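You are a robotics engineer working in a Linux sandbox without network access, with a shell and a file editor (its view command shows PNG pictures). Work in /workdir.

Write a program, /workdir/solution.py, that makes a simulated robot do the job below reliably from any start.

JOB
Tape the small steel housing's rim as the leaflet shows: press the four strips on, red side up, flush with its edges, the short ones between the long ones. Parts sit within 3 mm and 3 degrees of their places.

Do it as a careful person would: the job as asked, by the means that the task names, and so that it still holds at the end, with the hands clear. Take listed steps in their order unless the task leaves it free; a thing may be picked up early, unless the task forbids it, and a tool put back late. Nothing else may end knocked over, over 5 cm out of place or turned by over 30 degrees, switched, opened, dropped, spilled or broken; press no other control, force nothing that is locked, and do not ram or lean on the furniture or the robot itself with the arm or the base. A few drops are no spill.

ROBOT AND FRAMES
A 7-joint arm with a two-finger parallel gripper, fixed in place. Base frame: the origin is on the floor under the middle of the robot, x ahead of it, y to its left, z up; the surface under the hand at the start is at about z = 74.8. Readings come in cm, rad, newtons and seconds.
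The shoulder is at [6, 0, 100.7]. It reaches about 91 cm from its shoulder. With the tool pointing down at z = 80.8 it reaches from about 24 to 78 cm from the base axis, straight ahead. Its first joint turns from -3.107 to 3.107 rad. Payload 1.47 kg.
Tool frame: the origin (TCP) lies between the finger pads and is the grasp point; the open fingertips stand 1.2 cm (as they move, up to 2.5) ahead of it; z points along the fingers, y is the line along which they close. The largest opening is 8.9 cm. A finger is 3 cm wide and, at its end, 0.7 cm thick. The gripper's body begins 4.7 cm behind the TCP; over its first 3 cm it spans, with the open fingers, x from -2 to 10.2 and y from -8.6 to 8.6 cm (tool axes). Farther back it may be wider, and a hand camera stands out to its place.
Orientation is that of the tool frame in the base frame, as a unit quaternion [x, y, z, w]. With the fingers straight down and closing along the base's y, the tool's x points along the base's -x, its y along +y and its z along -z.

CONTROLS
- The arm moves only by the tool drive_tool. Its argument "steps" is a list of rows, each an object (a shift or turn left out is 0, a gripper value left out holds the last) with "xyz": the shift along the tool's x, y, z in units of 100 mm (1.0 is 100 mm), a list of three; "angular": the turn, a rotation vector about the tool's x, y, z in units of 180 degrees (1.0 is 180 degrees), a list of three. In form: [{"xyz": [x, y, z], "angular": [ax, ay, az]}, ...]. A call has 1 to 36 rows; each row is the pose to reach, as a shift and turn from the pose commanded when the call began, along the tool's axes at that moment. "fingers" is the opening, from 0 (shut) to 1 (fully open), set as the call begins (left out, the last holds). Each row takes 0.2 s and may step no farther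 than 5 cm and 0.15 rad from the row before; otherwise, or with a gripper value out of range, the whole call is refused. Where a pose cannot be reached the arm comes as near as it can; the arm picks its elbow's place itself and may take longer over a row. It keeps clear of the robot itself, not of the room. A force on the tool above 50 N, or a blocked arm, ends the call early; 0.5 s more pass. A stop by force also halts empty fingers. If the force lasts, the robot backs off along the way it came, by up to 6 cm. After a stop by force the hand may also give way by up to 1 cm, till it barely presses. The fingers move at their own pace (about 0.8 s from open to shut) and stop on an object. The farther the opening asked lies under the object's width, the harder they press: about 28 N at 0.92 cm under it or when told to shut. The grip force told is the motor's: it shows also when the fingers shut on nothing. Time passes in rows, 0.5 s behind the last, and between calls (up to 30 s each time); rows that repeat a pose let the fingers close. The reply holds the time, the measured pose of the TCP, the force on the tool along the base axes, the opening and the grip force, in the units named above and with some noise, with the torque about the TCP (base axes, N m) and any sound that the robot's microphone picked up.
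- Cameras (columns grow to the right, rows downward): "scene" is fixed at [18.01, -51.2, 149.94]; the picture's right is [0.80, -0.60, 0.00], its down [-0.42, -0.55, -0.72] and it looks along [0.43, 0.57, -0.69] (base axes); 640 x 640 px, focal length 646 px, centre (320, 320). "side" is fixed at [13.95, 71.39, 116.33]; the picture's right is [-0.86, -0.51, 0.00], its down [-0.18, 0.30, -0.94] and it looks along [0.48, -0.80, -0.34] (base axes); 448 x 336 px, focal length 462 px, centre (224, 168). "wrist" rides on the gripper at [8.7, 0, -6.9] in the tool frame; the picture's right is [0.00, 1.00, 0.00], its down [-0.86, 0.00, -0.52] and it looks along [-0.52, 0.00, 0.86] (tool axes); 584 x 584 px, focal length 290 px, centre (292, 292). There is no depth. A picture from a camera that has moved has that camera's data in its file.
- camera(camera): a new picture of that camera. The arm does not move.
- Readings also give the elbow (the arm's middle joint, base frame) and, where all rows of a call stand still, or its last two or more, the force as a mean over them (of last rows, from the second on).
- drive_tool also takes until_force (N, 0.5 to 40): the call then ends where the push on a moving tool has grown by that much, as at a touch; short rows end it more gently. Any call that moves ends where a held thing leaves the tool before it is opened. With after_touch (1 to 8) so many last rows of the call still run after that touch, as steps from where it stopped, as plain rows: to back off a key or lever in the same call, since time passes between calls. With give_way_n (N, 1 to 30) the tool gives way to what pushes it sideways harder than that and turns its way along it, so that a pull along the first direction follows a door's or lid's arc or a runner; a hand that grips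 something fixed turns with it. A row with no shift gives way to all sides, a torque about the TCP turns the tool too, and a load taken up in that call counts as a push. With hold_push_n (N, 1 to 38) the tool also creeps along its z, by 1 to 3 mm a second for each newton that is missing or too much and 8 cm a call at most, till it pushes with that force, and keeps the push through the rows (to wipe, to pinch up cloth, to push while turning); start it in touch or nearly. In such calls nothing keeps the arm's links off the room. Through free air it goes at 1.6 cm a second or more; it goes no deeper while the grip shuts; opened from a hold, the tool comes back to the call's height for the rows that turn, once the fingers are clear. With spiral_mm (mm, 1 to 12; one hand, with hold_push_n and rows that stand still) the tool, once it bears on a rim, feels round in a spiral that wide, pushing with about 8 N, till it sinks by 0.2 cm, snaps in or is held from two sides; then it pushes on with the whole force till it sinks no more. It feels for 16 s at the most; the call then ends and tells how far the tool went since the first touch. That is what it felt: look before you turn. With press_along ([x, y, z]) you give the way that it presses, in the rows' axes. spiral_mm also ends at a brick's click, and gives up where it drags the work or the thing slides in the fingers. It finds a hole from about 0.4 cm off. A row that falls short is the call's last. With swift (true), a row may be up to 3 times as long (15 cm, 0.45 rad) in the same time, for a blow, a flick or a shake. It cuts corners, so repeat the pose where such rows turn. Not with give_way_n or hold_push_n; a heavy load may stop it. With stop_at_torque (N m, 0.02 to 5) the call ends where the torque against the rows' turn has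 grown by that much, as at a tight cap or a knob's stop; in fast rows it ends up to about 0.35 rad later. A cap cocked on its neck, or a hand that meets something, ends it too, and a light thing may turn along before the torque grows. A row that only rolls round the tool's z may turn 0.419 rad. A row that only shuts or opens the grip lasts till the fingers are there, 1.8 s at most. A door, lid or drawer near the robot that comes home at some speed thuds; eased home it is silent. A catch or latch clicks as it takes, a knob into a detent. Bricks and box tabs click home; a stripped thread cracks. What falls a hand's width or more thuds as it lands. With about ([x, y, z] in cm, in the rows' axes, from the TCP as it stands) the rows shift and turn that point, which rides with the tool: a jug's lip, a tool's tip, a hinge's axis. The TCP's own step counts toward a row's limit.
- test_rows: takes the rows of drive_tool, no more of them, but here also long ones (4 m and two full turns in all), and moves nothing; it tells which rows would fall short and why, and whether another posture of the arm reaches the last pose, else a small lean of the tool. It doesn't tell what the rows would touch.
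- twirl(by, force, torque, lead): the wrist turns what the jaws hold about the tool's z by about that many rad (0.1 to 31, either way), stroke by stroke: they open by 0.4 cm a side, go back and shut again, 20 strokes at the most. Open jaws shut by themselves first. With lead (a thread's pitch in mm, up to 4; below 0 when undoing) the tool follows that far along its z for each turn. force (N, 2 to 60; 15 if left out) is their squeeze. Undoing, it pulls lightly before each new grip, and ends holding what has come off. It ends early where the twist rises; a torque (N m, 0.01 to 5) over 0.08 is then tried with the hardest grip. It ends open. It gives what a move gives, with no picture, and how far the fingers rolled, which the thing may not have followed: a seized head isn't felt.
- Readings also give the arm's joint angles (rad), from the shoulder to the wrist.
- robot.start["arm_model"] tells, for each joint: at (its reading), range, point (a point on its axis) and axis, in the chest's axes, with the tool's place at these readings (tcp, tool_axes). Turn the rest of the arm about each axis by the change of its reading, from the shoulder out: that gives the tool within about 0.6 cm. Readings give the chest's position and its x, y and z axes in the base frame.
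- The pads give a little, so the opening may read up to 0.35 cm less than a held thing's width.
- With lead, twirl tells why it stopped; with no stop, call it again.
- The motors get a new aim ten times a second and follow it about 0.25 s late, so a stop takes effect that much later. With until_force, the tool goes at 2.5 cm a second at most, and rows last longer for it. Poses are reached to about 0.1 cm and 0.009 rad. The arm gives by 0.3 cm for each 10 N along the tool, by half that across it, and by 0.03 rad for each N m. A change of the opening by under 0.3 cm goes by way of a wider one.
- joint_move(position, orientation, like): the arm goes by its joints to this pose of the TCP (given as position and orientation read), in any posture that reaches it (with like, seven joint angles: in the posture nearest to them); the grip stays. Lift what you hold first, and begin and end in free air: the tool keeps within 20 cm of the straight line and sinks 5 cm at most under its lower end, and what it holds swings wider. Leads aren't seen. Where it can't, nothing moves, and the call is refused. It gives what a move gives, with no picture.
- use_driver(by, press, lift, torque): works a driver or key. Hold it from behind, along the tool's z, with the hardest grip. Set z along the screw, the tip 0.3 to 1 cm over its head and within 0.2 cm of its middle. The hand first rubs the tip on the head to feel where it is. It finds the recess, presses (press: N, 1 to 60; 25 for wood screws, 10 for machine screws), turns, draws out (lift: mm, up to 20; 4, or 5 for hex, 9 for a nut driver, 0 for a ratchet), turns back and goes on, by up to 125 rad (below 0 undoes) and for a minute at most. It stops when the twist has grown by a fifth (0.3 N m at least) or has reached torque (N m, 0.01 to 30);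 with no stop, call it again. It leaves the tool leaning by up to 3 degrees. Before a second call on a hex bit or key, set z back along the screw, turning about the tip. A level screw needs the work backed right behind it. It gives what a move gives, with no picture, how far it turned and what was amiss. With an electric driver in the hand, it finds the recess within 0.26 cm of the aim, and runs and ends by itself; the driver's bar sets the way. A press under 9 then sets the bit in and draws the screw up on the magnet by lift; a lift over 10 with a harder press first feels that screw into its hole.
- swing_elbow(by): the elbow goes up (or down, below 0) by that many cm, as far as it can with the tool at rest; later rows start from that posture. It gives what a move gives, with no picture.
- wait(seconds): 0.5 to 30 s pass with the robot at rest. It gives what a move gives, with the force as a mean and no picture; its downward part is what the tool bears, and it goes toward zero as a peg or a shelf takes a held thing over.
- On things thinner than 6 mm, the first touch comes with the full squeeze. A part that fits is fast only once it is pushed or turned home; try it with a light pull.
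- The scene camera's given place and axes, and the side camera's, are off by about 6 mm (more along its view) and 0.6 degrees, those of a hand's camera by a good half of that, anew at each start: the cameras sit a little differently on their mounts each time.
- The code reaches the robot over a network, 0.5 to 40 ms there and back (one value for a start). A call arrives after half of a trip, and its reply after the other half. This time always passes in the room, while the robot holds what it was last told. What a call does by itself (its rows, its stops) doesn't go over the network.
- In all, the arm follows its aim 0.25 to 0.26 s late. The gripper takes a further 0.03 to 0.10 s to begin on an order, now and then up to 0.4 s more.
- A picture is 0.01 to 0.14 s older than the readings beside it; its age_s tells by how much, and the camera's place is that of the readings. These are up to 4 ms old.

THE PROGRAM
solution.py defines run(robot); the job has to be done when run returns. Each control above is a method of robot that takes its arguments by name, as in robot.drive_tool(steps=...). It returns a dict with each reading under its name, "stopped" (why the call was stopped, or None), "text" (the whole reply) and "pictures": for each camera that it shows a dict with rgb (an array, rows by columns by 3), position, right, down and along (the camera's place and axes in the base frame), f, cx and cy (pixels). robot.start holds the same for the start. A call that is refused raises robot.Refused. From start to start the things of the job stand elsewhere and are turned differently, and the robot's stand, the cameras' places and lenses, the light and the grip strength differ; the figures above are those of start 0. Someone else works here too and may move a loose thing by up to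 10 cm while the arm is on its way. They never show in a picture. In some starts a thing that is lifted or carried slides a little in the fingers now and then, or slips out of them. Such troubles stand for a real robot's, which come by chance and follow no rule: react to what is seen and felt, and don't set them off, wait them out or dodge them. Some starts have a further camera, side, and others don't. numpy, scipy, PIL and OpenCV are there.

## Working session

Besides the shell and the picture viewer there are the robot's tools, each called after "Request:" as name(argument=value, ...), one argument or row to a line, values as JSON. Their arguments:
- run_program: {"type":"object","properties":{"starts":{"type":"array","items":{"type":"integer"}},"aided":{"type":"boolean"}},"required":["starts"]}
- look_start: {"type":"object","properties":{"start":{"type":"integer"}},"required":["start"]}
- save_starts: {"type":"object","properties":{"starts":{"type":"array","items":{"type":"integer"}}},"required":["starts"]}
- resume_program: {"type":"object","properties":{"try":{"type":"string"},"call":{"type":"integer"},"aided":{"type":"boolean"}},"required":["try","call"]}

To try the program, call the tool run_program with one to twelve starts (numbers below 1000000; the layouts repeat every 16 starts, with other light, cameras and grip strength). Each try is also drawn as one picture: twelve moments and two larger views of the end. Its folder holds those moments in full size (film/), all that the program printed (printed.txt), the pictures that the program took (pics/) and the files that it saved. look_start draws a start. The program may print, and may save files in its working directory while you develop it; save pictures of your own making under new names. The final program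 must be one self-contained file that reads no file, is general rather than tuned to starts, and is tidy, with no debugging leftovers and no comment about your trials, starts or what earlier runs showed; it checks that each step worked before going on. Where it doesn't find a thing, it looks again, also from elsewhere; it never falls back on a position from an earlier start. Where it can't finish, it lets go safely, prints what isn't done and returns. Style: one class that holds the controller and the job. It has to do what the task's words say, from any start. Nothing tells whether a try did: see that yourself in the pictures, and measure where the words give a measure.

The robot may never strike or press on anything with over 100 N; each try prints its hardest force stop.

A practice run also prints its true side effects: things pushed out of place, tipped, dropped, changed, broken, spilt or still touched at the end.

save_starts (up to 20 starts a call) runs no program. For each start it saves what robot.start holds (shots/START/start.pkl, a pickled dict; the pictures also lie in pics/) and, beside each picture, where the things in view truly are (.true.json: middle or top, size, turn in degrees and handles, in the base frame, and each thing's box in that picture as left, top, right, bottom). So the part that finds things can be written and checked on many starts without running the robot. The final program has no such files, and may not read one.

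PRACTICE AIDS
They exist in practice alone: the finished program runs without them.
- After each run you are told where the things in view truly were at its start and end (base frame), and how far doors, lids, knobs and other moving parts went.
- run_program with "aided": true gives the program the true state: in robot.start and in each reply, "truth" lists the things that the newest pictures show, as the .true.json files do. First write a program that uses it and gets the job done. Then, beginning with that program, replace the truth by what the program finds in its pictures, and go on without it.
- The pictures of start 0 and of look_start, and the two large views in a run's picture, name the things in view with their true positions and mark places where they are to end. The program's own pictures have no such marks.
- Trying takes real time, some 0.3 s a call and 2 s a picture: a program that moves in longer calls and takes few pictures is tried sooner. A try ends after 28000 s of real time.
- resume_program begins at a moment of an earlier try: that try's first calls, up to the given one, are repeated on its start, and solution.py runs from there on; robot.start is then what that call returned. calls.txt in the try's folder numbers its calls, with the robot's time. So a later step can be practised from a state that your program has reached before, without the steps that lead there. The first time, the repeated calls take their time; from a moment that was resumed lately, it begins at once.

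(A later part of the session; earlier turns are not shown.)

```bash
cd /workdir; ls; ls dev; wc -l dev/core.py; sed -n 1,330p dev/core.py
```

```text
all_scene.png
all_wrist.png
dev
leaf.png
m.py
pics
runs
shots
solution.py
start0
v.png
core.py
e1.py
e10.py
e11.py
e12.py
e13.py
e14.py
e15.py
e16.py
e17.py
e2.py
e20.py
e21.py
e22.py
e23.py
e3.py
e4.py
e5.py
e6.py
e7.py
e8.py
e9.py
geo.py
lib.py
mk.sh
mont.py
skip.py
spy.py
t_dbg.py
t_find.py
t_fit.py
t_seg.py
t_spot.py
t_strip.py
746 dev/core.py
"""Tape the rim of the small steel housing: two long foam strips, then two short ones between them."""
from types import SimpleNamespace

import cv2
import numpy as np
from scipy.ndimage import map_coordinates
from scipy.optimize import least_squares
from scipy.spatial.transform import Rotation

UP = np.array([0., 0., 1.])
TABLE = 74.8
HALF = np.array([12., 8.])
RIM = 2.
DEPTH = 8.2
LONG, SHORT, WIDE, THICK = 23.8, 11.4, 1.9, .2
LINKS = {LONG: 7, SHORT: 5}
SHOULDER = np.array([6., 0., 100.7])
LENS = np.array([8.7, 0., -6.9])
TIP, PAD, SPAN = 2.5, 1.5, 8.9
OPEN, SHUT, DEEP = 3., 1.45, 1.4
HAND = np.array([(x, y, z) for xs, ys, zs in (
    ((-1.6, 0, 1.6), (-3.4, 3.4), (0, -2)), ((-1.8, 1.8), (-5, -3, 3, 5), (-2.5, -4.7)),
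    ((-2.5, 0, 2.5), (-6.5, -3, 0, 3, 6.5), (-5.2, -8)), ((-5.5, 0, 5.5), (-6, 0, 6), (-10, -16, -22, -28)),
    ((5, 8, 10.4), (-2.8, 0, 2.8), (-4.7, -9))) for x in xs for y in ys for z in zs], float)
PLACES = (('near long strip', LONG, (0., -7.), 0.), ('far long strip', LONG, (0., 7.), 0.),
          ('left short strip', SHORT, (-11., 0.), np.pi / 2), ('right short strip', SHORT, (11., 0.), np.pi / 2))


def turn(vector):
    return Rotation.from_rotvec(vector).as_matrix()


def upright(heading, pitch=0.):
    x = np.array([np.cos(heading), np.sin(heading), 0.])
    return np.column_stack([x, np.cross(x, UP), -UP]) @ turn([0., pitch, 0.])


def wrap(angle):
    return (angle + np.pi) % (2 * np.pi) - np.pi


class Taper:
    def __init__(self, robot):
        self.robot = robot
        self.note(robot.start)
        self.mount = np.zeros(6)
        self.housing = None
        self.carrying = False
        self.taped, self.waiting, self.bumps = [], [], []
        self.hints = {LONG: [], SHORT: []}

    def note(self, reply):
        self.reply = reply
        self.position = np.array(reply['position'], float)
        self.axes = Rotation.from_quat(reply['orientation']).as_matrix()

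    @staticmethod
    def heading(axes):
        return np.arctan2(axes[0, 1], -axes[1, 1])

    @staticmethod
    def reaches(position, axes):
        wrist = position - 24.7 * axes[:, 2] - SHOULDER
        along = wrist @ axes[:, 2]
        across = np.linalg.norm(wrist - along * axes[:, 2])
        return np.hypot(across - 7.6, along) < 63.7 and np.hypot(*position[:2]) > 27

    def within_reach(self, position, axes):
        inward = (SHOULDER - position) * [1, 1, 0]
        for share in np.arange(0, .4, .01):
            if self.reaches(position + share * inward, axes):
                return position + share * inward
        return position

    def follow(self, poses, **options):
        rows = [{'xyz': (self.axes.T @ (position - self.position) / 10).tolist(),
                 'angular': (Rotation.from_matrix(self.axes.T @ axes).as_rotvec() / np.pi).tolist()}
                for position, axes in poses]
        self.note(self.robot.drive_tool(steps=rows, **options))
        return self.reply['stopped']

    def move(self, position, axes=None, step=3., **options):
        axes = self.axes if axes is None else axes
        while True:
            swing = self.heading(axes) - self.heading(self.axes)
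            tilt = Rotation.from_matrix((turn(swing * UP) @ self.axes).T @ axes).as_rotvec()
            way = position - self.position
            count = 1 + int(max(np.linalg.norm(way) / step, (abs(swing) + np.linalg.norm(tilt)) / .12))
            poses = [(self.position + share * way, turn(share * swing * UP) @ self.axes @ turn(share * tilt))
                     for share in np.arange(1, min(count, 35) + 1) / count]
            stopped = self.follow(poses + poses[-1:], **options)
            if stopped or count <= 35 or np.linalg.norm(self.position - poses[-1][0]) > 1:
                return stopped

    def travel(self, position, axes=None, step=3.):
        axes = self.axes if axes is None else axes
        for _ in range(3):
            stopped = self.move(position, axes, step)
            if self.carrying and not self.holding():
                raise RuntimeError('the strip slipped out of the fingers')
            if np.linalg.norm(self.position - position) < 1:
                return
            if stopped and 'left the tool' not in stopped:
                break
        raise RuntimeError('the hand did not get to where it was sent')

    def settle(self, position, axes, slack=.06):
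        for _ in range(8):
            error = abs(self.axes.T @ (position - self.position)) / [1.3, 1, 2]
            twist = abs(Rotation.from_matrix(self.axes.T @ axes).as_rotvec()) / [2, 3, 1]
            if error.max() < slack and twist.max() < slack / 18:
                return
            self.travel(position, axes)

    def touch(self, way, step=.1):
        start = self.position
        for _ in range(3):
            if not self.move(start + way, step=step, until_force=3.):
                return False
            before = self.position
            if self.move(before + way * .3 / np.linalg.norm(way), step=.1, until_force=3.):
                return True
        return True

    def rise(self, height=4.):
        gap = self.housing[2] + height - self.corner(self.position, self.axes)[2]
        if gap > .5:
            self.travel(self.position + min(gap, 6) * UP, step=1.5)
        if gap > 6.5:
            self.travel(self.within_reach(self.position + (gap - 6) * UP, self.axes), step=1.5)

    @staticmethod
    def corner(position, axes):
        return position + axes @ [-PAD * np.sign(axes[2, 0]), 0., TIP]

    def holding(self):
        return self.reply['gripper_force'] > 2 and self.reply['width'] > WIDE - .35

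    def fingers(self, width):
        self.note(self.robot.drive_tool(steps=[{}] * 3, fingers=width / SPAN))

    def home(self, position, heading):
        bearing = np.arctan2(position[1], position[0])
        self.note(self.robot.joint_move(
            position=position.tolist(), orientation=Rotation.from_matrix(upright(heading)).as_quat().tolist(),
            like=[bearing, .2, 0., 1.8, 0., 1.2, bearing - heading]))

    def view(self, picture):
        return SimpleNamespace(
            rgb=picture['rgb'], eye=np.array(picture['position'], float), focal=picture['f'],
            axes=np.column_stack([picture['right'], picture['down'], picture['along']]),
            centre=np.array([picture['cx'], picture['cy']]) - .5, tool=(self.position, self.axes))

    def snap(self):
        return self.view(self.robot.camera(camera='wrist')['pictures']['wrist'])

    def viewpoint(self, target, heading, height, aside, pitches):
        level = upright(heading)
        eye = height * (UP + .21 * level[:, 0]) + aside * level[:, 1]
        leans = [(roll, pitch) for pitch in pitches for roll in (0, -.2, .2, -.4, .4)]
        poses = []
        for roll, pitch in leans:
            axes = level @ turn([0, pitch, 0]) @ turn([roll, 0, 0])
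            if abs(np.arctan2(aside, height) - roll) < .55:
                poses.append((target + turn(pitch * level[:, 1]) @ eye - axes @ LENS, axes))
        return next((pose for pose in poses if self.reaches(*pose) and self.clearance(*pose) > 3), poses[0])

    def look(self, target, heading, height, asides=(-.3, 0., .3)):
        height = max(height, self.housing[2] + 17 - target[2])
        outward = np.sign(upright(heading)[:, 1] @ (target - SHOULDER))
        for shift in (0, .1, .2, .3, .4):
            poses = [self.viewpoint(target, heading, height, (aside - shift * outward) * height,
                                    (-.28, .28, -.15, .15, 0) if 0 < k < len(asides) - 1 else (0, .15, -.15, .3, -.3))
                     for k, aside in enumerate(asides)]
            if all(self.reaches(*pose) for pose in poses):
                break
        self.rise()
        views = []
        if np.linalg.norm(poses[-1][0] - self.position) < np.linalg.norm(poses[0][0] - self.position):
            poses.reverse()
        for position, axes in poses:
            self.travel(self.within_reach(position, axes), axes)
            views.append(self.snap())
        return views

    def camera(self, view, mount=None):
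        mount = self.mount if mount is None else mount
        return view.eye + view.axes @ mount[:3], view.axes @ turn(mount[3:])

    def project(self, view, points, mount=None):
        eye, axes = self.camera(view, mount)
        local = (points - eye) @ axes
        return view.centre + view.focal * local[..., :2] / np.maximum(local[..., 2:], .1)

    def finger_row(self, view):
        position, axes = view.tool
        return self.project(view, position + axes @ [PAD + .5, 0., TIP])[1]

    def trace(self, view, image, outline, reach):
        points, tangents, outward = outline
        at = self.project(view, points)
        along = self.project(view, points + .05 * tangents) - at
        along /= np.linalg.norm(along, axis=1, keepdims=True) + 1e-9
        normal = along[:, ::-1] * [1, -1]
        spread = np.sum((self.project(view, points + .05 * outward) - at) * normal, axis=1) / .05
        normal *= np.sign(spread)[:, None]
        limit = np.maximum(reach * abs(spread), 2.)
        offsets = np.arange(-np.ceil(min(limit.max(), 30)) - 1.5, np.ceil(min(limit.max(), 30)) + 2, .5)
        grid = (at[:, None, None] + offsets[:, None, None] * normal[:, None, None]
                + np.arange(-2, 3)[:, None] * along[:, None, None])
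        profile = cv2.remap(image, grid.reshape(len(at), -1, 2).astype(np.float32), None, cv2.INTER_CUBIC,
                            borderMode=cv2.BORDER_REPLICATE)
        profile = profile.reshape(len(at), len(offsets), 5, -1).mean(axis=2)
        fall = profile[:, :-2] - profile[:, 2:]
        fall = fall[..., 0] if image.ndim == 2 else np.linalg.norm(fall, axis=2)
        offsets = offsets[2:-2]
        before, here, after = fall[:, :-2], fall[:, 1:-1], fall[:, 2:]
        peaks = (here >= before) & (here > after) & (here > 4) & (abs(offsets) <= limit[:, None])
        merit = peaks * np.sqrt(abs(here)) * (1 - .6 * (offsets / limit[:, None]) ** 2)
        pick = np.arange(len(at)), merit.argmax(axis=1)
        bend = np.minimum((before - 2 * here + after)[pick], -1e-6)
        shift = offsets[pick[1]] + .25 * (before - after)[pick] / bend
        seen = (at > 4).all(axis=1) & (at[:, 0] < image.shape[1] - 4) & (at[:, 1] < self.finger_row(view))
        return SimpleNamespace(pixel=at + shift[:, None] * normal, normal=normal, shift=shift, seen=seen,
                               found=seen & peaks[pick], strength=here[pick])

    def errors(self, views, edges, points, reach, bloom, mount=None):
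        errors = np.concatenate([np.sum((self.project(view, points, mount) - edge.pixel) * edge.normal, 1)[edge.found]
                                 for view, edge in zip(views, edges)]) + bloom
        scale = .3 + 3 * reach
        return np.sign(errors) * scale * np.sqrt(np.log1p((errors / scale) ** 2))

    @staticmethod
    def rim_outline(housing):
        rows = []
        for half, side in ((HALF, 1), (HALF - RIM, -1)):
            for axis in (0, 1):
                tangent, outward = np.eye(3)[axis], np.eye(3)[1 - axis]
                rows += [(run * tangent + sign * half[1 - axis] * outward, tangent, side * sign * outward)
                         for sign in (-1, 1) for run in np.linspace(.6 - half[axis], half[axis] - .6, 24)]
        points, tangents, outward = np.array(rows).transpose(1, 0, 2) @ turn(housing[3] * UP).T
        return points + housing[:3], tangents, outward

    def fit_housing(self, views, housing, reaches, height=None):
        images = [cv2.GaussianBlur(view.rgb.astype(np.float32), (0, 0), .7) for view in views]
        for reach in reaches:
            edges = [self.trace(view, image, self.rim_outline(housing), reach) for view, image in zip(views, images)]

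            def misfit(values):
                points = self.rim_outline(values[:4])[0]
                return np.r_[self.errors(views, edges, points, reach, values[10], values[4:10]),
                             values[4:] / [.3, .3, .6, .005, .005, .005, .3],
                             0 if height is None else 500 * (values[2] - height)]

            values = least_squares(misfit, np.r_[housing, self.mount, 0], x_scale='jac', max_nfev=20).x
            housing, self.mount = values[:4], values[4:10]
        edges = [self.trace(view, image, self.rim_outline(housing), .1) for view, image in zip(views, images)]
        agree = sum(np.sum(edge.found & (abs(edge.shift) < 1.2)) for edge in edges)
        return housing, agree / max(1, sum(edge.seen.sum() for edge in edges))

    def local(self, points):
        return (points - self.housing[:3]) @ turn(self.housing[3] * UP)

    def world(self, points):
        return self.housing[:3] + np.asarray(points, float) @ turn(self.housing[3] * UP).T

    def hidden(self, view, points):
        eye, points = self.local(self.camera(view)[0]), self.local(points)
        way = (eye - points) * (np.maximum(-points[:, 2], 0) / (eye[2] - points[:, 2]))[:, None]
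        over = [(abs(points + share * way)[:, :2] < HALF + .1).all(axis=1) for share in np.linspace(0, 1, 8)]
        through = (abs(points + way)[:, :2] < HALF - RIM - .1).all(axis=1)
        return (points[:, 2] < -.4) & np.any(over, axis=0) & ~(over[0] & through)

    def mark_red(self, view):
        red, green, blue = cv2.GaussianBlur(view.rgb.astype(np.float32), (0, 0), .7).transpose(2, 0, 1)
        mask = red - np.maximum(green, blue) > .3 * (red + 20)
        glare = ~mask & (red > green - 12) & (red > (np.percentile(red[mask], 60) if mask.any() else 255))
        blind = cv2.morphologyEx(glare.astype(np.uint8), cv2.MORPH_OPEN, np.ones((5, 5)))
        blind[int(self.finger_row(view)):] = 1
        for place in self.taped:
            box = np.array([(-1, -1, 1), (1, -1, 1), (1, 1, 1), (-1, 1, 1)]) * [place.length / 2 + .3, 1.25, THICK]
            corners = self.project(view, place.centre + box @ turn(place.heading * UP).T)
            cv2.fillConvexPoly(blind, np.round(corners).astype(np.int32), 1)
        mask = cv2.morphologyEx((mask | (blind > 0)).astype(np.uint8), cv2.MORPH_CLOSE, np.ones((5, 5)))
        view.redness = red - green
        view.core = np.where(blind, -1, cv2.distanceTransform(mask, cv2.DIST_L2, 3))

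    def core_at(self, view, points):
        return map_coordinates(view.core, self.project(view, points)[:, ::-1].T, order=0, cval=-1.)

    @staticmethod
    def chain(strip):
        heading, roll, slopes = strip.shape[3], strip.shape[4], strip.shape[5:]
        axes = turn(heading * UP) @ turn([roll, 0, 0])
        links = np.cos(slopes)[:, None] * axes[:, 0] + np.sin(slopes)[:, None] * axes[:, 2]
        nodes = np.vstack([np.zeros(3), np.cumsum(links, axis=0)]) * strip.length / len(links)
        return nodes - nodes[len(links) // 2:][:2].mean(axis=0) + strip.shape[:3], links, axes[:, 1]

    def strip_outline(self, strip):
        nodes, links, side = self.chain(strip)
        spine = np.concatenate([nodes[:-1] + share * np.diff(nodes, axis=0) for share in (.15, .38, .62, .85)])
        tips = np.concatenate([nodes[[0, -1]] + share * WIDE * side for share in (-.25, 0, .25)])
        points = np.vstack([spine + side * WIDE / 2, spine - side * WIDE / 2, tips])
        tangents = np.vstack([np.tile(links, (8, 1)), np.tile(side, (6, 1))])
        outward = np.vstack([np.repeat([side, -side], len(spine), axis=0), np.tile([-links[0], links[-1]], (3, 1))])
        return points, tangents, outward

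    def fit_strip(self, views, strip, reaches=(.9, .6, .3, .15)):
        def outlines(reach):
            outline = self.strip_outline(strip)
            edges = [self.trace(view, view.redness, outline, reach) for view in views]
            for view, edge in zip(views, edges):
                edge.seen &= ~self.hidden(view, outline[0]) & (self.core_at(view, outline[0] - .5 * outline[2]) >= 0)
                edge.found &= edge.seen & (edge.strength > 10)
            return edges

        for reach in reaches:
            edges, before = outlines(reach), strip.shape

            def misfit(values):
                points = self.strip_outline(SimpleNamespace(length=strip.length, shape=values[:-1]))[0]
                return np.r_[self.errors(views, edges, points, reach, values[-1]), values[-1] / .3, 5 * values[4],
                             2 * np.diff(values[5:-1]), .5 * (values[:-1] - before)]

            shape = least_squares(misfit, np.r_[before, 0], x_scale='jac', max_nfev=12).x[:-1]
            strip = SimpleNamespace(length=strip.length, shape=shape)
        edges = outlines(.1)
        good = np.array([edge.found & (abs(edge.shift) < 1.5) for edge in edges])
        seen = np.array([edge.seen for edge in edges])
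        ends = [(good[:, end::2].sum(), seen[:, end::2].sum()) for end in (-6, -5)]
```

```bash
cd /workdir; sed -n 330,800p dev/core.py; cat dev/spy.py
```

```text
        ends = [(good[:, end::2].sum(), seen[:, end::2].sum()) for end in (-6, -5)]
        strip.match = min([good.sum() / max(seen.sum(), 1)] + [(hit + 2) / (count + 2) + .3 for hit, count in ends])
        strip.share = np.mean(good.sum(axis=0) >= min(2, len(views)))
        strip.ends = [hit > 1 for hit, _ in ends]
        return strip

    def red_depth(self, views, points):
        depths = []
        for view in views:
            eye, axes = self.camera(view)
            depth = self.core_at(view, points) * abs((points - eye) @ axes[:, 2]) / view.focal
            depths.append(np.where((depth < 0) | self.hidden(view, points), np.nan, depth))
        return np.array(depths)

    def red_points(self, views, spot):
        levels = self.housing[2] + np.arange(-DEPTH - 1.5, 4.5, .3)
        grid = np.arange(-24, 24.1, .4)
        points = np.stack(np.meshgrid(grid + spot[0], grid + spot[1], levels), axis=-1).reshape(-1, 3)
        points = points[(self.local(points)[:, 1] < HALF[1] + 6) | (np.hypot(*points.T[:2]) < 74)]
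        points = points[sum(self.core_at(view, points) > 1 for view in views) >= 2]
        depths = self.red_depth(views, points)
        depth = np.nan_to_num(depths, nan=9).min(axis=0)
        keep = (depth > .35) & (np.isfinite(depths).sum(axis=0) >= 2)
        return points[keep], np.minimum(depth[keep], 1) ** 3

    @staticmethod
    def densest_run(points, weights):
        best = 0, None
        for heading in np.radians(np.arange(0, 180, 3)):
            plan = points @ turn(heading * UP)
            cells = ((plan - plan.min(axis=0))[:, :2] / [1, .4]).astype(int)
            density = np.zeros(cells.max(axis=0) + 1)
            np.add.at(density, tuple(cells.T), weights)
            density = cv2.blur(np.sqrt(density), (3, 13), borderType=cv2.BORDER_CONSTANT)
            if density.max() > best[0]:
                best = density.max(), cells - np.unravel_index(density.argmax(), density.shape)
        cells = best[1]
        band = abs(cells[:, 1]) <= 3
        filled = np.unique(cells[band, 0])
        runs = np.split(filled, np.flatnonzero(np.diff(filled) > 4) + 1)
        return band & np.isin(cells[:, 0], min(runs, key=lambda run: abs(run).min()))

    def guesses(self, views, points, weights):
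        flat = np.r_[np.linalg.eigh(np.cov(points[:, :2].T, aweights=weights))[1][:, -1], 0]
        axis = np.linalg.eigh(np.cov(points.T, aweights=weights ** 2))[1][:, -1]
        bins = np.floor(points @ axis * np.sign(axis @ flat) / 1.5)
        slices = [bins == k for k in np.unique(bins)]
        slices = [part for part in slices if weights[part].sum() > .25 * weights.sum() / len(slices)]
        if len(slices) < 3:
            return []
        spine = np.array([np.average(points[part], axis=0, weights=weights[part] ** 2) for part in slices])
        spine[1:-1] = (spine[:-2] + 2 * spine[1:-1] + spine[2:]) / 4
        outs = spine[[0, -1]] - spine[[2, -3]]
        outs *= 20 / np.linalg.norm(outs, axis=1, keepdims=True)
        spine = np.vstack([spine[0] + outs[0], spine, spine[-1] + outs[1]])
        arc = np.r_[0, np.cumsum(np.linalg.norm(np.diff(spine, axis=0), axis=1))]
        spine = np.column_stack([np.interp(np.arange(0, arc[-1], .1), arc, spine[:, k]) for k in range(3)])
        votes = np.nansum(np.sign(self.red_depth(views, spine) - .02), axis=0) / len(views)
        votes -= .02 * (spine[:, 2] < self.housing[2] - DEPTH - 1)
        windows = [(np.convolve(votes, np.ones(round(length * 10)), 'valid'), length) for length in (LONG, SHORT)]
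        strips = []
        for sums, length in windows:
            if sums.max() > .6 * max(sums.max() for sums, _ in windows):
                nodes = spine[(sums.argmax() + np.linspace(0, length * 10 - 1, LINKS[length] + 1)).astype(int)]
                links = np.diff(nodes, axis=0)
                strips.append(SimpleNamespace(length=length, shape=np.r_[
                    nodes[len(links) // 2:][:2].mean(axis=0), np.arctan2(flat[1], flat[0]), 0,
                    np.arctan2(links[:, 2], links @ flat)]))
        return strips

    def find_strips(self, views, spot):
        for view in views:
            self.mark_red(view)
        points, weights = self.red_points(views, spot)
        strips = []
        for _ in range(6):
            if len(points) < 30:
                break
            run = self.densest_run(points, weights)
            if run.sum() > 20:
                fits = [self.fit_strip(views, guess) for guess in self.guesses(views, points[run], weights[run])]
                fits = [fit for fit in fits if fit.match > .75 and fit.share > .45]
                strips += sorted(fits, key=lambda fit: -fit.match - .3 * fit.share)[:1]
            points, weights = points[~run], weights[~run]
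        return strips

    def spot_housing(self, view):
        cell, size, pad, level = .33, 300, 55, TABLE + 8
        image = cv2.GaussianBlur(cv2.cvtColor(view.rgb, cv2.COLOR_RGB2LAB).astype(np.float32), (0, 0), 1.2)
        lens = np.array([[view.focal, 0, view.centre[0]], [0, view.focal, view.centre[1]], [0, 0, 1]]) @ view.axes.T
        scales = np.exp(np.arange(-.3, .3, .025))
        scales = scales[abs((view.eye[2] - level) * (1 - 1 / scales)) < 6]
        best = 0, None
        for heading in np.radians(np.arange(0, 180, 4)):
            steps = cell * turn(heading * UP)[:, :2]
            origin = [55., 0., level] - steps @ [size / 2, size / 2] - view.eye
            plan = cv2.warpPerspective(image, lens @ np.c_[steps, origin], (size, size),
                                       flags=cv2.INTER_LINEAR | cv2.WARP_INVERSE_MAP, borderValue=(np.nan,) * 3)
            lines = []
            for half, flat in zip(HALF, (plan, plan.transpose(1, 0, 2))):
                edge = np.linalg.norm(cv2.blur(np.nan_to_num(flat[2:] - flat[:-2]), (7, 1)), axis=2)
                edge = cv2.blur(edge / (edge + 8), (int(1.8 * (half - RIM) / cell) | 1, 1))
                lines.append(np.pad(edge, ((pad + 1, pad + 1), (0, 0))))
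            for scale in scales:
                sides = []
                for axis in (0, 1):
                    for sign in (-1, 1):
                        outer, inner, between = (
                            lines[axis][pad + sign * round((HALF[1 - axis] - inset) * scale / cell):][:size]
                            for inset in (0, RIM, RIM / 2))
                        side = np.sqrt(abs(outer * inner)) - between
                        sides.append(side.T if axis else side)
                score = np.mean(sides, axis=0) + np.min(sides, axis=0)
                if score.max() > best[0]:
                    cells = np.unravel_index(score.argmax(), score.shape)[::-1]
                    best = score.max(), np.r_[view.eye + (origin + steps @ cells) / scale, heading]
        return best[1] if best[0] > .7 else None

    def housing_views(self):
        yield from (self.view(self.robot.start['pictures'][name]) for name in ('scene', 'wrist'))
        for position in ((52., 0.), (48., -22.), (48., 22.), (36., 0.)):
            self.home(np.r_[position, TABLE + 35], 0.)
            yield self.view(self.robot.camera(camera='scene')['pictures']['scene'])
            yield self.snap()

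    def facing(self, heading, near=None):
        near = self.heading(self.axes) if near is None else near
        bearing = np.arctan2(self.housing[1], self.housing[0])
        return min(wrap(heading + np.array([0, np.pi])),
                   key=lambda option: abs(option - near) + 9 * (abs(option - bearing) > 2.2))

    def find_housing(self):
        for view in self.housing_views():
            self.housing = self.spot_housing(view)
            if self.housing is None:
                continue
            self.housing[3] -= np.pi * (self.local(SHOULDER)[1] > 0)
            across = self.facing(self.housing[3] + np.pi / 2, 0.)
            self.home(self.within_reach(np.r_[self.housing[:2], TABLE + 32], upright(across)), across)
            views = self.look(self.housing[:3], across, 26., [0.])
            closer = self.spot_housing(views[0])
            if closer is None:
                continue
            closer[3] -= np.pi * round((closer[3] - self.housing[3]) / np.pi)
            self.housing, match = self.fit_housing(views, closer, (1., .6, .3))
            if match < .6:
                continue
            views += self.look(self.housing[:3], across - np.pi / 2, 32., [.2])
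            views += self.look(self.housing[:3] + 5 * upright(across)[:, 1], across - np.pi / 2, 17., [-.1])
            height = self.feel_rim(across)
            views += self.look(self.housing[:3] - 5 * upright(across)[:, 1], across + np.pi / 2, 17., [-.1])
            views += self.look(self.housing[:3], across + np.pi / 2, 32., [.2])
            self.housing, match = self.fit_housing(views, self.housing, (.9, .5, .25, .12, .1), height)
            if match > .75 and height is not None:
                return
            self.mount = np.zeros(6)
        raise RuntimeError('the housing was not found')

    def feel_rim(self, heading):
        self.fingers(.5)
        self.travel(self.world([0, RIM / 2 - HALF[1], TIP + 5]), upright(heading))
        self.travel(self.position - 3 * UP)
        touched = self.touch(-4 * UP, step=.15)
        height = self.position[2] - TIP
        self.travel(self.position + 4 * UP)
        self.fingers(OPEN)
        return height if touched else None

    def stations(self, length):
        while self.hints[length]:
            yield self.hints[length].pop()
        side = -1 if length == LONG else 1
        spots = [self.world([side * u, v, -4]) for u, v in ((27, 2), (-27, 2), (0, -18), (0, 0), (25, -20), (-25, -20))]
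        for heading, height in ((self.housing[3], 33.), (self.housing[3] + np.pi / 2, 27.)):
            yield from ((spot, heading, height) for spot in spots)

    def find_strip(self, length):
        for spot, heading, height in self.stations(length):
            for _ in range(3):
                views = self.look(spot, self.facing(heading), height)
                strips = [strip for strip in self.find_strips(views, spot) if strip.length == length]
                if not strips:
                    break
                strips.sort(key=lambda strip: (self.undisturbed(strip), np.hypot(*strip.shape[:2])))
                strip = strips[0]
                spot, heading, height = self.station(strip)
                if all(strip.ends) and strip.share > .85 and strip.match > .85:
                    break
            if strips:
                others = [other for other in strips[1:] if np.linalg.norm(other.shape[:3] - strip.shape[:3]) > 1.5]
                self.waiting += others
                self.hints[length] += [self.station(one) for one in others + [strip]]
                return strip
        raise LookupError('it is nowhere to be seen')

    def station(self, strip):
        return self.chain(strip)[0].mean(axis=0), strip.shape[3], 12 + .8 * strip.length

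    def undisturbed(self, strip):
        return any(np.linalg.norm(other.shape[:3] - strip.shape[:3]) < .5 for other in self.waiting)

    def ground(self, points):
        local = self.local(points)
        beyond = (abs(local[..., :2]) - HALF).max(axis=-1)
        height = np.select([beyond < -RIM - .3, beyond < .3, beyond < 2.8], [1.4 - DEPTH, .2, 1.2 - DEPTH], .8 - DEPTH)
        height = np.maximum(height, np.where(abs(local[..., 0]) < 34, 1.4 * (local[..., 1] - HALF[1] - 4.5), 0) - DEPTH)
        height += self.housing[2]
        for bump in self.bumps:
            near = np.linalg.norm(points[..., :2] - bump[:2], axis=-1) < 1.2
            height = np.where(near, np.maximum(height, bump[2]), height)
        return height

    def clearance(self, position, axes):
        points = position + HAND @ axes.T
        return np.min(points[:, 2] - self.ground(points))

    def spine(self, strip):
        nodes = self.chain(strip)[0]
        arcs = np.arange(-strip.length / 2, strip.length / 2 + .01, .1)
        knots = np.linspace(-strip.length / 2, strip.length / 2, len(nodes))
        return arcs, np.column_stack([np.interp(arcs, knots, nodes[:, k]) for k in range(3)])

    def plan_grip(self, strip):
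        arcs, spine = self.spine(strip)
        roll = strip.shape[4] * (abs(strip.shape[4]) > .15)
        plane = turn(strip.shape[3] * UP) @ turn([roll, 0, 0])
        tips = np.array([(x, y, TIP) for x in (-PAD, 0, PAD) for y in (-2.3, -1, 1, 2.3)])
        bearing = np.arctan2(strip.shape[1], strip.shape[0])
        best = np.inf, None
        for flip in (0., np.pi):
            for pitch in np.radians([0, -10, 10, -20, 20, -30, 30]):
                axes = plane @ upright(flip, pitch)
                if abs(self.heading(axes) - bearing) > 2.5:
                    continue
                for arc, point in zip(arcs[10:-10:5], spine[10:-10:5]):
                    position = point - TIP * axes[:, 2] - (DEEP - PAD * abs(np.sin(pitch))) * plane[:, 2]
                    feet = position + tips @ axes.T
                    raised = position + max(0, np.max(self.ground(feet) - feet[:, 2])) * plane[:, 2]
                    depth = self.grip_depth(spine, raised, axes)
                    cost = (4 * max(0, DEEP - .15 - depth) + .1 * abs(arc) + abs(pitch)
                            + .1 * abs(self.heading(axes) - self.heading(self.axes)))
                    if (depth > .55 and cost < best[0] and self.reaches(raised + 5 * UP, axes)
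                            and self.clearance(raised, axes) > .3):
                        best = cost, SimpleNamespace(position=raised, axes=axes, up=plane[:, 2], depth=depth,
                                                     spare=min(.9, np.linalg.norm(raised - position)))
        return best[1]

    @staticmethod
    def grip_depth(spine, position, axes):
        local = (spine - position) @ axes
        depths = np.sort(TIP - local[(abs(local[:, 0]) < PAD) & (local[:, 2] > -1.5), 2])
        return depths[-8] if len(depths) >= 12 else 0.

    def pick(self, strip):
        arcs, spine = self.spine(strip)
        for _ in range(4):
            grip = self.plan_grip(strip)
            if grip is None:
                return self.peel(strip)
            hover = grip.position + (grip.depth + 1.5) * grip.up
            self.approach(hover, grip.axes, grip.up)
            self.touch(grip.position - grip.spare * grip.up - self.position, step=.15)
            if self.grip_depth(spine, self.position, self.axes) > max(.55, grip.depth - .35):
                break
            self.bumps += [self.position + self.axes @ [x, y, TIP] for x in (-1, 1) for y in (-1.8, 1.8)]
            self.travel(hover, step=1.)
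        else:
            raise RuntimeError('something keeps the fingers from the strip')
        self.fingers(SHUT)
        if not self.holding():
            raise RuntimeError('the fingers did not catch the strip')
        self.carrying = True
        local = (spine - self.position) @ self.axes
        inside = np.flatnonzero((abs(local[:, 0]) < PAD) & (local[:, 2] < TIP) & (local[:, 2] > -1.5))
        sign = np.sign(local[inside[-1], 0] - local[inside[0], 0])
        inside = inside[::int(sign)]
        return SimpleNamespace(points=local[inside] * [1, 0, 1], arcs=sign * arcs[inside], length=strip.length,
                               pitch=np.arctan2(-self.axes[:, 0] @ grip.up, -self.axes[:, 2] @ grip.up))

    def approach(self, hover, axes, up=UP):
        self.rise()
        above = hover + max(0, self.housing[2] + 3 - self.corner(hover, axes)[2]) * up
        self.travel(self.within_reach(above, axes), axes)
        self.travel(hover, axes, step=2.)
        self.settle(hover, axes, slack=.15)

    def peel(self, strip):
        raise LookupError('it lies flat')

    def plan_lay(self, hold, place):
        side = -np.sign(hold.arcs.mean()) or 1.
        end = -1 if side > 0 else 0
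        chord = side * (hold.points[-1] - hold.points[0])
        best = np.inf, None
        for heading in wrap(place.heading + np.array([0, np.pi])):
            for pitch in np.radians(np.arange(-40, 41, 5)):
                axes = upright(heading, pitch)
                forward = upright(heading)[:, 0]
                slope = np.arctan2(-(axes @ chord)[2], side * (axes @ chord) @ forward)
                lift = -self.corner(np.zeros(3), axes)[2]
                outlet = axes @ hold.points[end]
                bow = (lift + outlet[2] - THICK) * np.tan(max(slope, 0) / 2)
                position = place.centre + (hold.arcs[end] - outlet @ forward + side * bow) * forward + lift * UP
                cost = (abs(pitch) + 3 * max(0, slope - .55, -slope - .05) + .2 * abs(heading - self.heading(self.axes))
                        + 9 * (abs(heading - np.arctan2(position[1], position[0])) > 2.5))
                if cost < best[0] and self.reaches(position + 6 * UP, axes) and self.clearance(position, axes) > .5:
                    best = cost, (position, axes, side * forward)
        if best[1] is None:
            raise LookupError('its place is out of reach')
        return best[1]

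    def carry(self, hold, place):
        position, axes, tail = self.plan_lay(hold, place)
        longer = hold.length / 2 + abs(hold.arcs.mean())
        hang = longer * min(.95, .15 + longer / 22)
        slack = min(2.6 * abs(hold.arcs.mean()), hang ** 2 / longer * .75)
        self.rise(hang + 1.5)
        level = self.position[2]
        start = np.r_[(position + slack * tail)[:2], position[2] + hang + 1.5]
        for point in self.detour(start, place):
            self.travel(self.within_reach(np.r_[point[:2], level], self.axes), step=2.)
        self.travel(self.within_reach(start, axes), axes, step=2.)
        shares = np.linspace(1, 0, 6 + int(1.2 * hang))
        self.follow([(self.within_reach(position + slack * share ** 2 * tail + (.7 + share * hang) * UP, axes), axes)
                     for share in shares])
        self.travel(position + .25 * UP, axes)
        self.settle(position + .25 * UP, axes)
        self.carrying = False
        self.fingers(OPEN + .4)
        self.travel(self.position + 3 * UP, step=1.)
        self.fingers(OPEN)

    def detour(self, goal, place):
        here, there = self.local(self.position), self.local(goal)
        lane = -HALF[1] - 8
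        line = here + np.linspace(0, .9, 30)[:, None] * (there - here)
        if not (abs(line[:, :2]) < HALF - RIM + [0, .5]).all(axis=1).any() or (abs(here[:2]) < HALF + 2).all():
            return []
        if place.length == LONG:
            return [self.world([u, lane, 0]) for u in (here[0], there[0])] if there[1] < 0 else []
        out = np.sign(there[0]) * (HALF[0] + 6)
        return [self.world([u, v, 0]) for u, v in ((here[0] * .9, lane), (out, lane), (out, -4))]

    def inspect(self, place):
        views = self.look(place.centre, self.facing(place.heading), 8 + .85 * place.length, (-.2, .2))
        for view in views:
            self.mark_red(view)
        guess = SimpleNamespace(length=place.length, shape=np.r_[
            place.centre + THICK * UP, place.heading, np.zeros(LINKS[place.length] + 1)])
        strip = self.fit_strip(views, guess, (.6, .4, .25, .15))
        nodes = (self.chain(strip)[0] - place.centre) @ turn(place.heading * UP)
        off = max(abs(nodes[:, 1]).max(), abs(nodes[0, 0] + nodes[-1, 0]) / 2)
        return (off, nodes[:, 2].max() - THICK) if strip.match > .7 else (np.inf, np.inf)

    def press(self, place):
        axes = upright(self.facing(place.heading))
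        count = LINKS[place.length]
        runs = (np.arange(count) - (count - 1) / 2) * place.length / count
        spots = [place.centre + run * axes[:, 0] + (TIP + THICK) * UP
                 for run in np.r_[runs[count // 2:], runs[count // 2 - 1::-1]]]
        self.fingers(.5)
        self.approach(spots[0] + 1.5 * UP, axes)
        for spot in spots:
            self.travel(spot + 1.3 * UP, axes)
            self.move(spot + .1 * UP, axes, step=.4)
            for _ in range(4):
                self.note(self.robot.drive_tool(steps=[{}] * 4, hold_push_n=20.))
                if self.reply['force'][2] > 16:
                    break
            else:
                raise RuntimeError('the fingers did not come to bear on the strip')
            self.travel(self.position + 1.6 * UP)
        self.fingers(OPEN)

    def tape(self, place):
        hints = self.hints[place.length]
        for _ in range(10):
            try:
                hold = self.pick(self.find_strip(place.length))
                self.carry(hold, place)
                if self.inspect(place)[0] > .26:
                    hints.append((place.centre, place.heading, 30.))
                    raise RuntimeError('it is not flush with the rim')
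                hints.pop()
                self.press(place)
                self.taped.append(place)
                return
            except RuntimeError as trouble:
                print(f'{place.name}: {trouble}; trying again')
                if self.carrying:
                    hints.append((np.r_[self.position[:2], self.housing[2] - 5], self.heading(self.axes), 32.))
                self.let_go()
        raise LookupError('too many attempts failed')

    def let_go(self):
        if self.carrying and self.holding():
            self.move(np.r_[self.position[:2], self.housing[2] - DEPTH], step=.4, until_force=4.)
        self.carrying = False
        self.fingers(OPEN)
        self.move(self.position + 3 * UP, step=1.)

    def run(self):
        self.fingers(OPEN)
        self.find_housing()
        for name, length, centre, heading in PLACES:
            place = SimpleNamespace(name=name, length=length, centre=self.world([*centre, 0]),
                                    heading=self.housing[3] + heading)
            try:
                self.tape(place)
            except LookupError as trouble:
                print(f'not done: the {name}, because {trouble}')
                self.let_go()
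        self.rise(15)


def run(robot):
    Taper(robot).run()


import pickle, time, builtins
def log(*a): builtins.print(*a,file=open('log.txt','a'))
np.set_printoptions(precision=2,suppress=True,linewidth=200)
class Spy:
    def __init__(s,r): s.r=r; s.start=r.start; s.truth=r.start.get('truth'); s.t=0; s.n=0
    def __getattr__(s,n):
        f=getattr(s.r,n)
        def g(**k):
            d=f(**k); s.n+=1; s.t=d.get('time_s',s.t)
            if n=='camera': s.truth=d.get('truth')
            open('replies.txt','a').write(f'--- {s.n} {n} {str(k)[:150]}\n'+d['text']+'\n')
            if 'out of reach' in d['text']: log('   !! reach',s.n,d['position'],d['text'][-200:])
            if d.get('stopped') and 'as much as was asked' not in d['stopped'] and 'row 2: the held' not in d['stopped']: log('   !!',s.n,s.t,d['stopped'][:70],d['position'])
            return d
        return g
class Dev(Taper):
    def say(s,*a): log(f'[{s.robot.n} {s.robot.t:.0f}s]',*a)
    def true(s,key,near):
        ts=[t for t in s.robot.truth or [] if key in t['name']]
        return min(ts,key=lambda t:np.linalg.norm(np.array(t['centre'][:2])-near[:2])) if ts else None
    def inhand(s,tag):
        if s.robot.truth is None: return
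        s.snap(); t=s.true('strip',s.position)
        if t: s.say('  hand',tag,'rel',np.array(t['centre'])-s.position+[0,0,TIP],t['yaw'],t['tilt'],np.array(t['foot_top_z'])-s.position[2]+TIP,s.reply['width'],s.reply['gripper_force'])
    def find_housing(s):
        Taper.find_housing(s); s.say('housing',s.housing[:3],np.degrees(s.housing[3]).round(2),s.mount[:3])
    def look(s,*a,**k):
        v=Taper.look(s,*a,**k); s.lastviews=v; return v
    def find_strips(s,views,spot):
        S=Taper.find_strips(s,views,spot)
        pickle.dump(dict(views=[{k:v for k,v in vars(v).items() if k not in('core','redness')} for v in views],spot=spot,housing=s.housing,mount=s.mount,taped=[vars(p) for p in s.taped],truth=s.robot.truth),open(f'f_{s.robot.n:03d}.pkl','wb'))
        s.say('find at',s.local(spot),[(x.length,round(float(x.match),2),round(float(x.share),2)) for x in S]); return S
    def find_strip(s,length):
        x=Taper.find_strip(s,length); s.say('strip',s.local(x.shape[:3]),np.degrees(x.shape[3:]).round(0)); return x
    def pick(s,strip):
        h=Taper.pick(s,strip); s.say('picked arcs',h.arcs[[0,-1]],'depth',TIP-h.points[[0,-1],2],'pitch',np.degrees(h.pitch).round(0),'head',np.degrees(s.heading(s.axes)).round(0),s.reply['width'],s.reply['gripper_force']); return h
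    def settle(s,p,R,slack=.06):
        n=s.robot.n; Taper.settle(s,p,R,slack)
        if slack<.1: s.say('  settled',s.robot.n-n,s.position-p,np.degrees(Rotation.from_matrix(s.axes@R.T).as_rotvec())); s.inhand('low')
    def detour(s,goal,place):
        s.inhand('lifted'); return Taper.detour(s,goal,place)
    def follow(s,poses,**k):
        if s.carrying and len(poses)>5 and poses[-1][0][2]<poses[0][0][2]-1 and not k: s.inhand('over')
        return Taper.follow(s,poses,**k)
    def let_go(s):
        if s.carrying:
            s.say('DROP at',s.local(s.position),'holding',s.holding()); s.robot.camera(camera='scene')
            for t in s.robot.truth or []:
                if 'strip' in t['name']: s.say('    ',t['name'][:5],s.local(np.array(t['centre'])),t['yaw'],t['tilt'],t['foot_top_z'])
        Taper.let_go(s)
    def rel(s,place):
        t=s.true('strip',place.centre); h=s.true('housing',place.centre)
        if t and h: return (np.array(t['centre'])-h['centre']-(place.centre-s.housing[:3]))[:2],t['yaw'],t['foot_top_z'],h['centre'][:2]
    def inspect(s,place):
        r=Taper.inspect(s,place); s.say('INSPECT',place.name,np.round(r,2),s.rel(place)); return r
def run(robot):
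    h=Dev(Spy(robot)); h.run()
    if h.robot.truth:
        h.look(h.housing[:3],0,26,[0.])
        for p in h.taped: h.say('END',p.name,h.rel(p))
def resumed(robot,f,cls=None):
    h=(cls or Dev)(Spy(robot)); d=pickle.load(open('/workdir/runs/'+f,'rb')); h.housing=d['housing']; h.mount=d['mount']; h.taped=[SimpleNamespace(**p) for p in d['taped']]
    h.spot=d['spot']; return h
```

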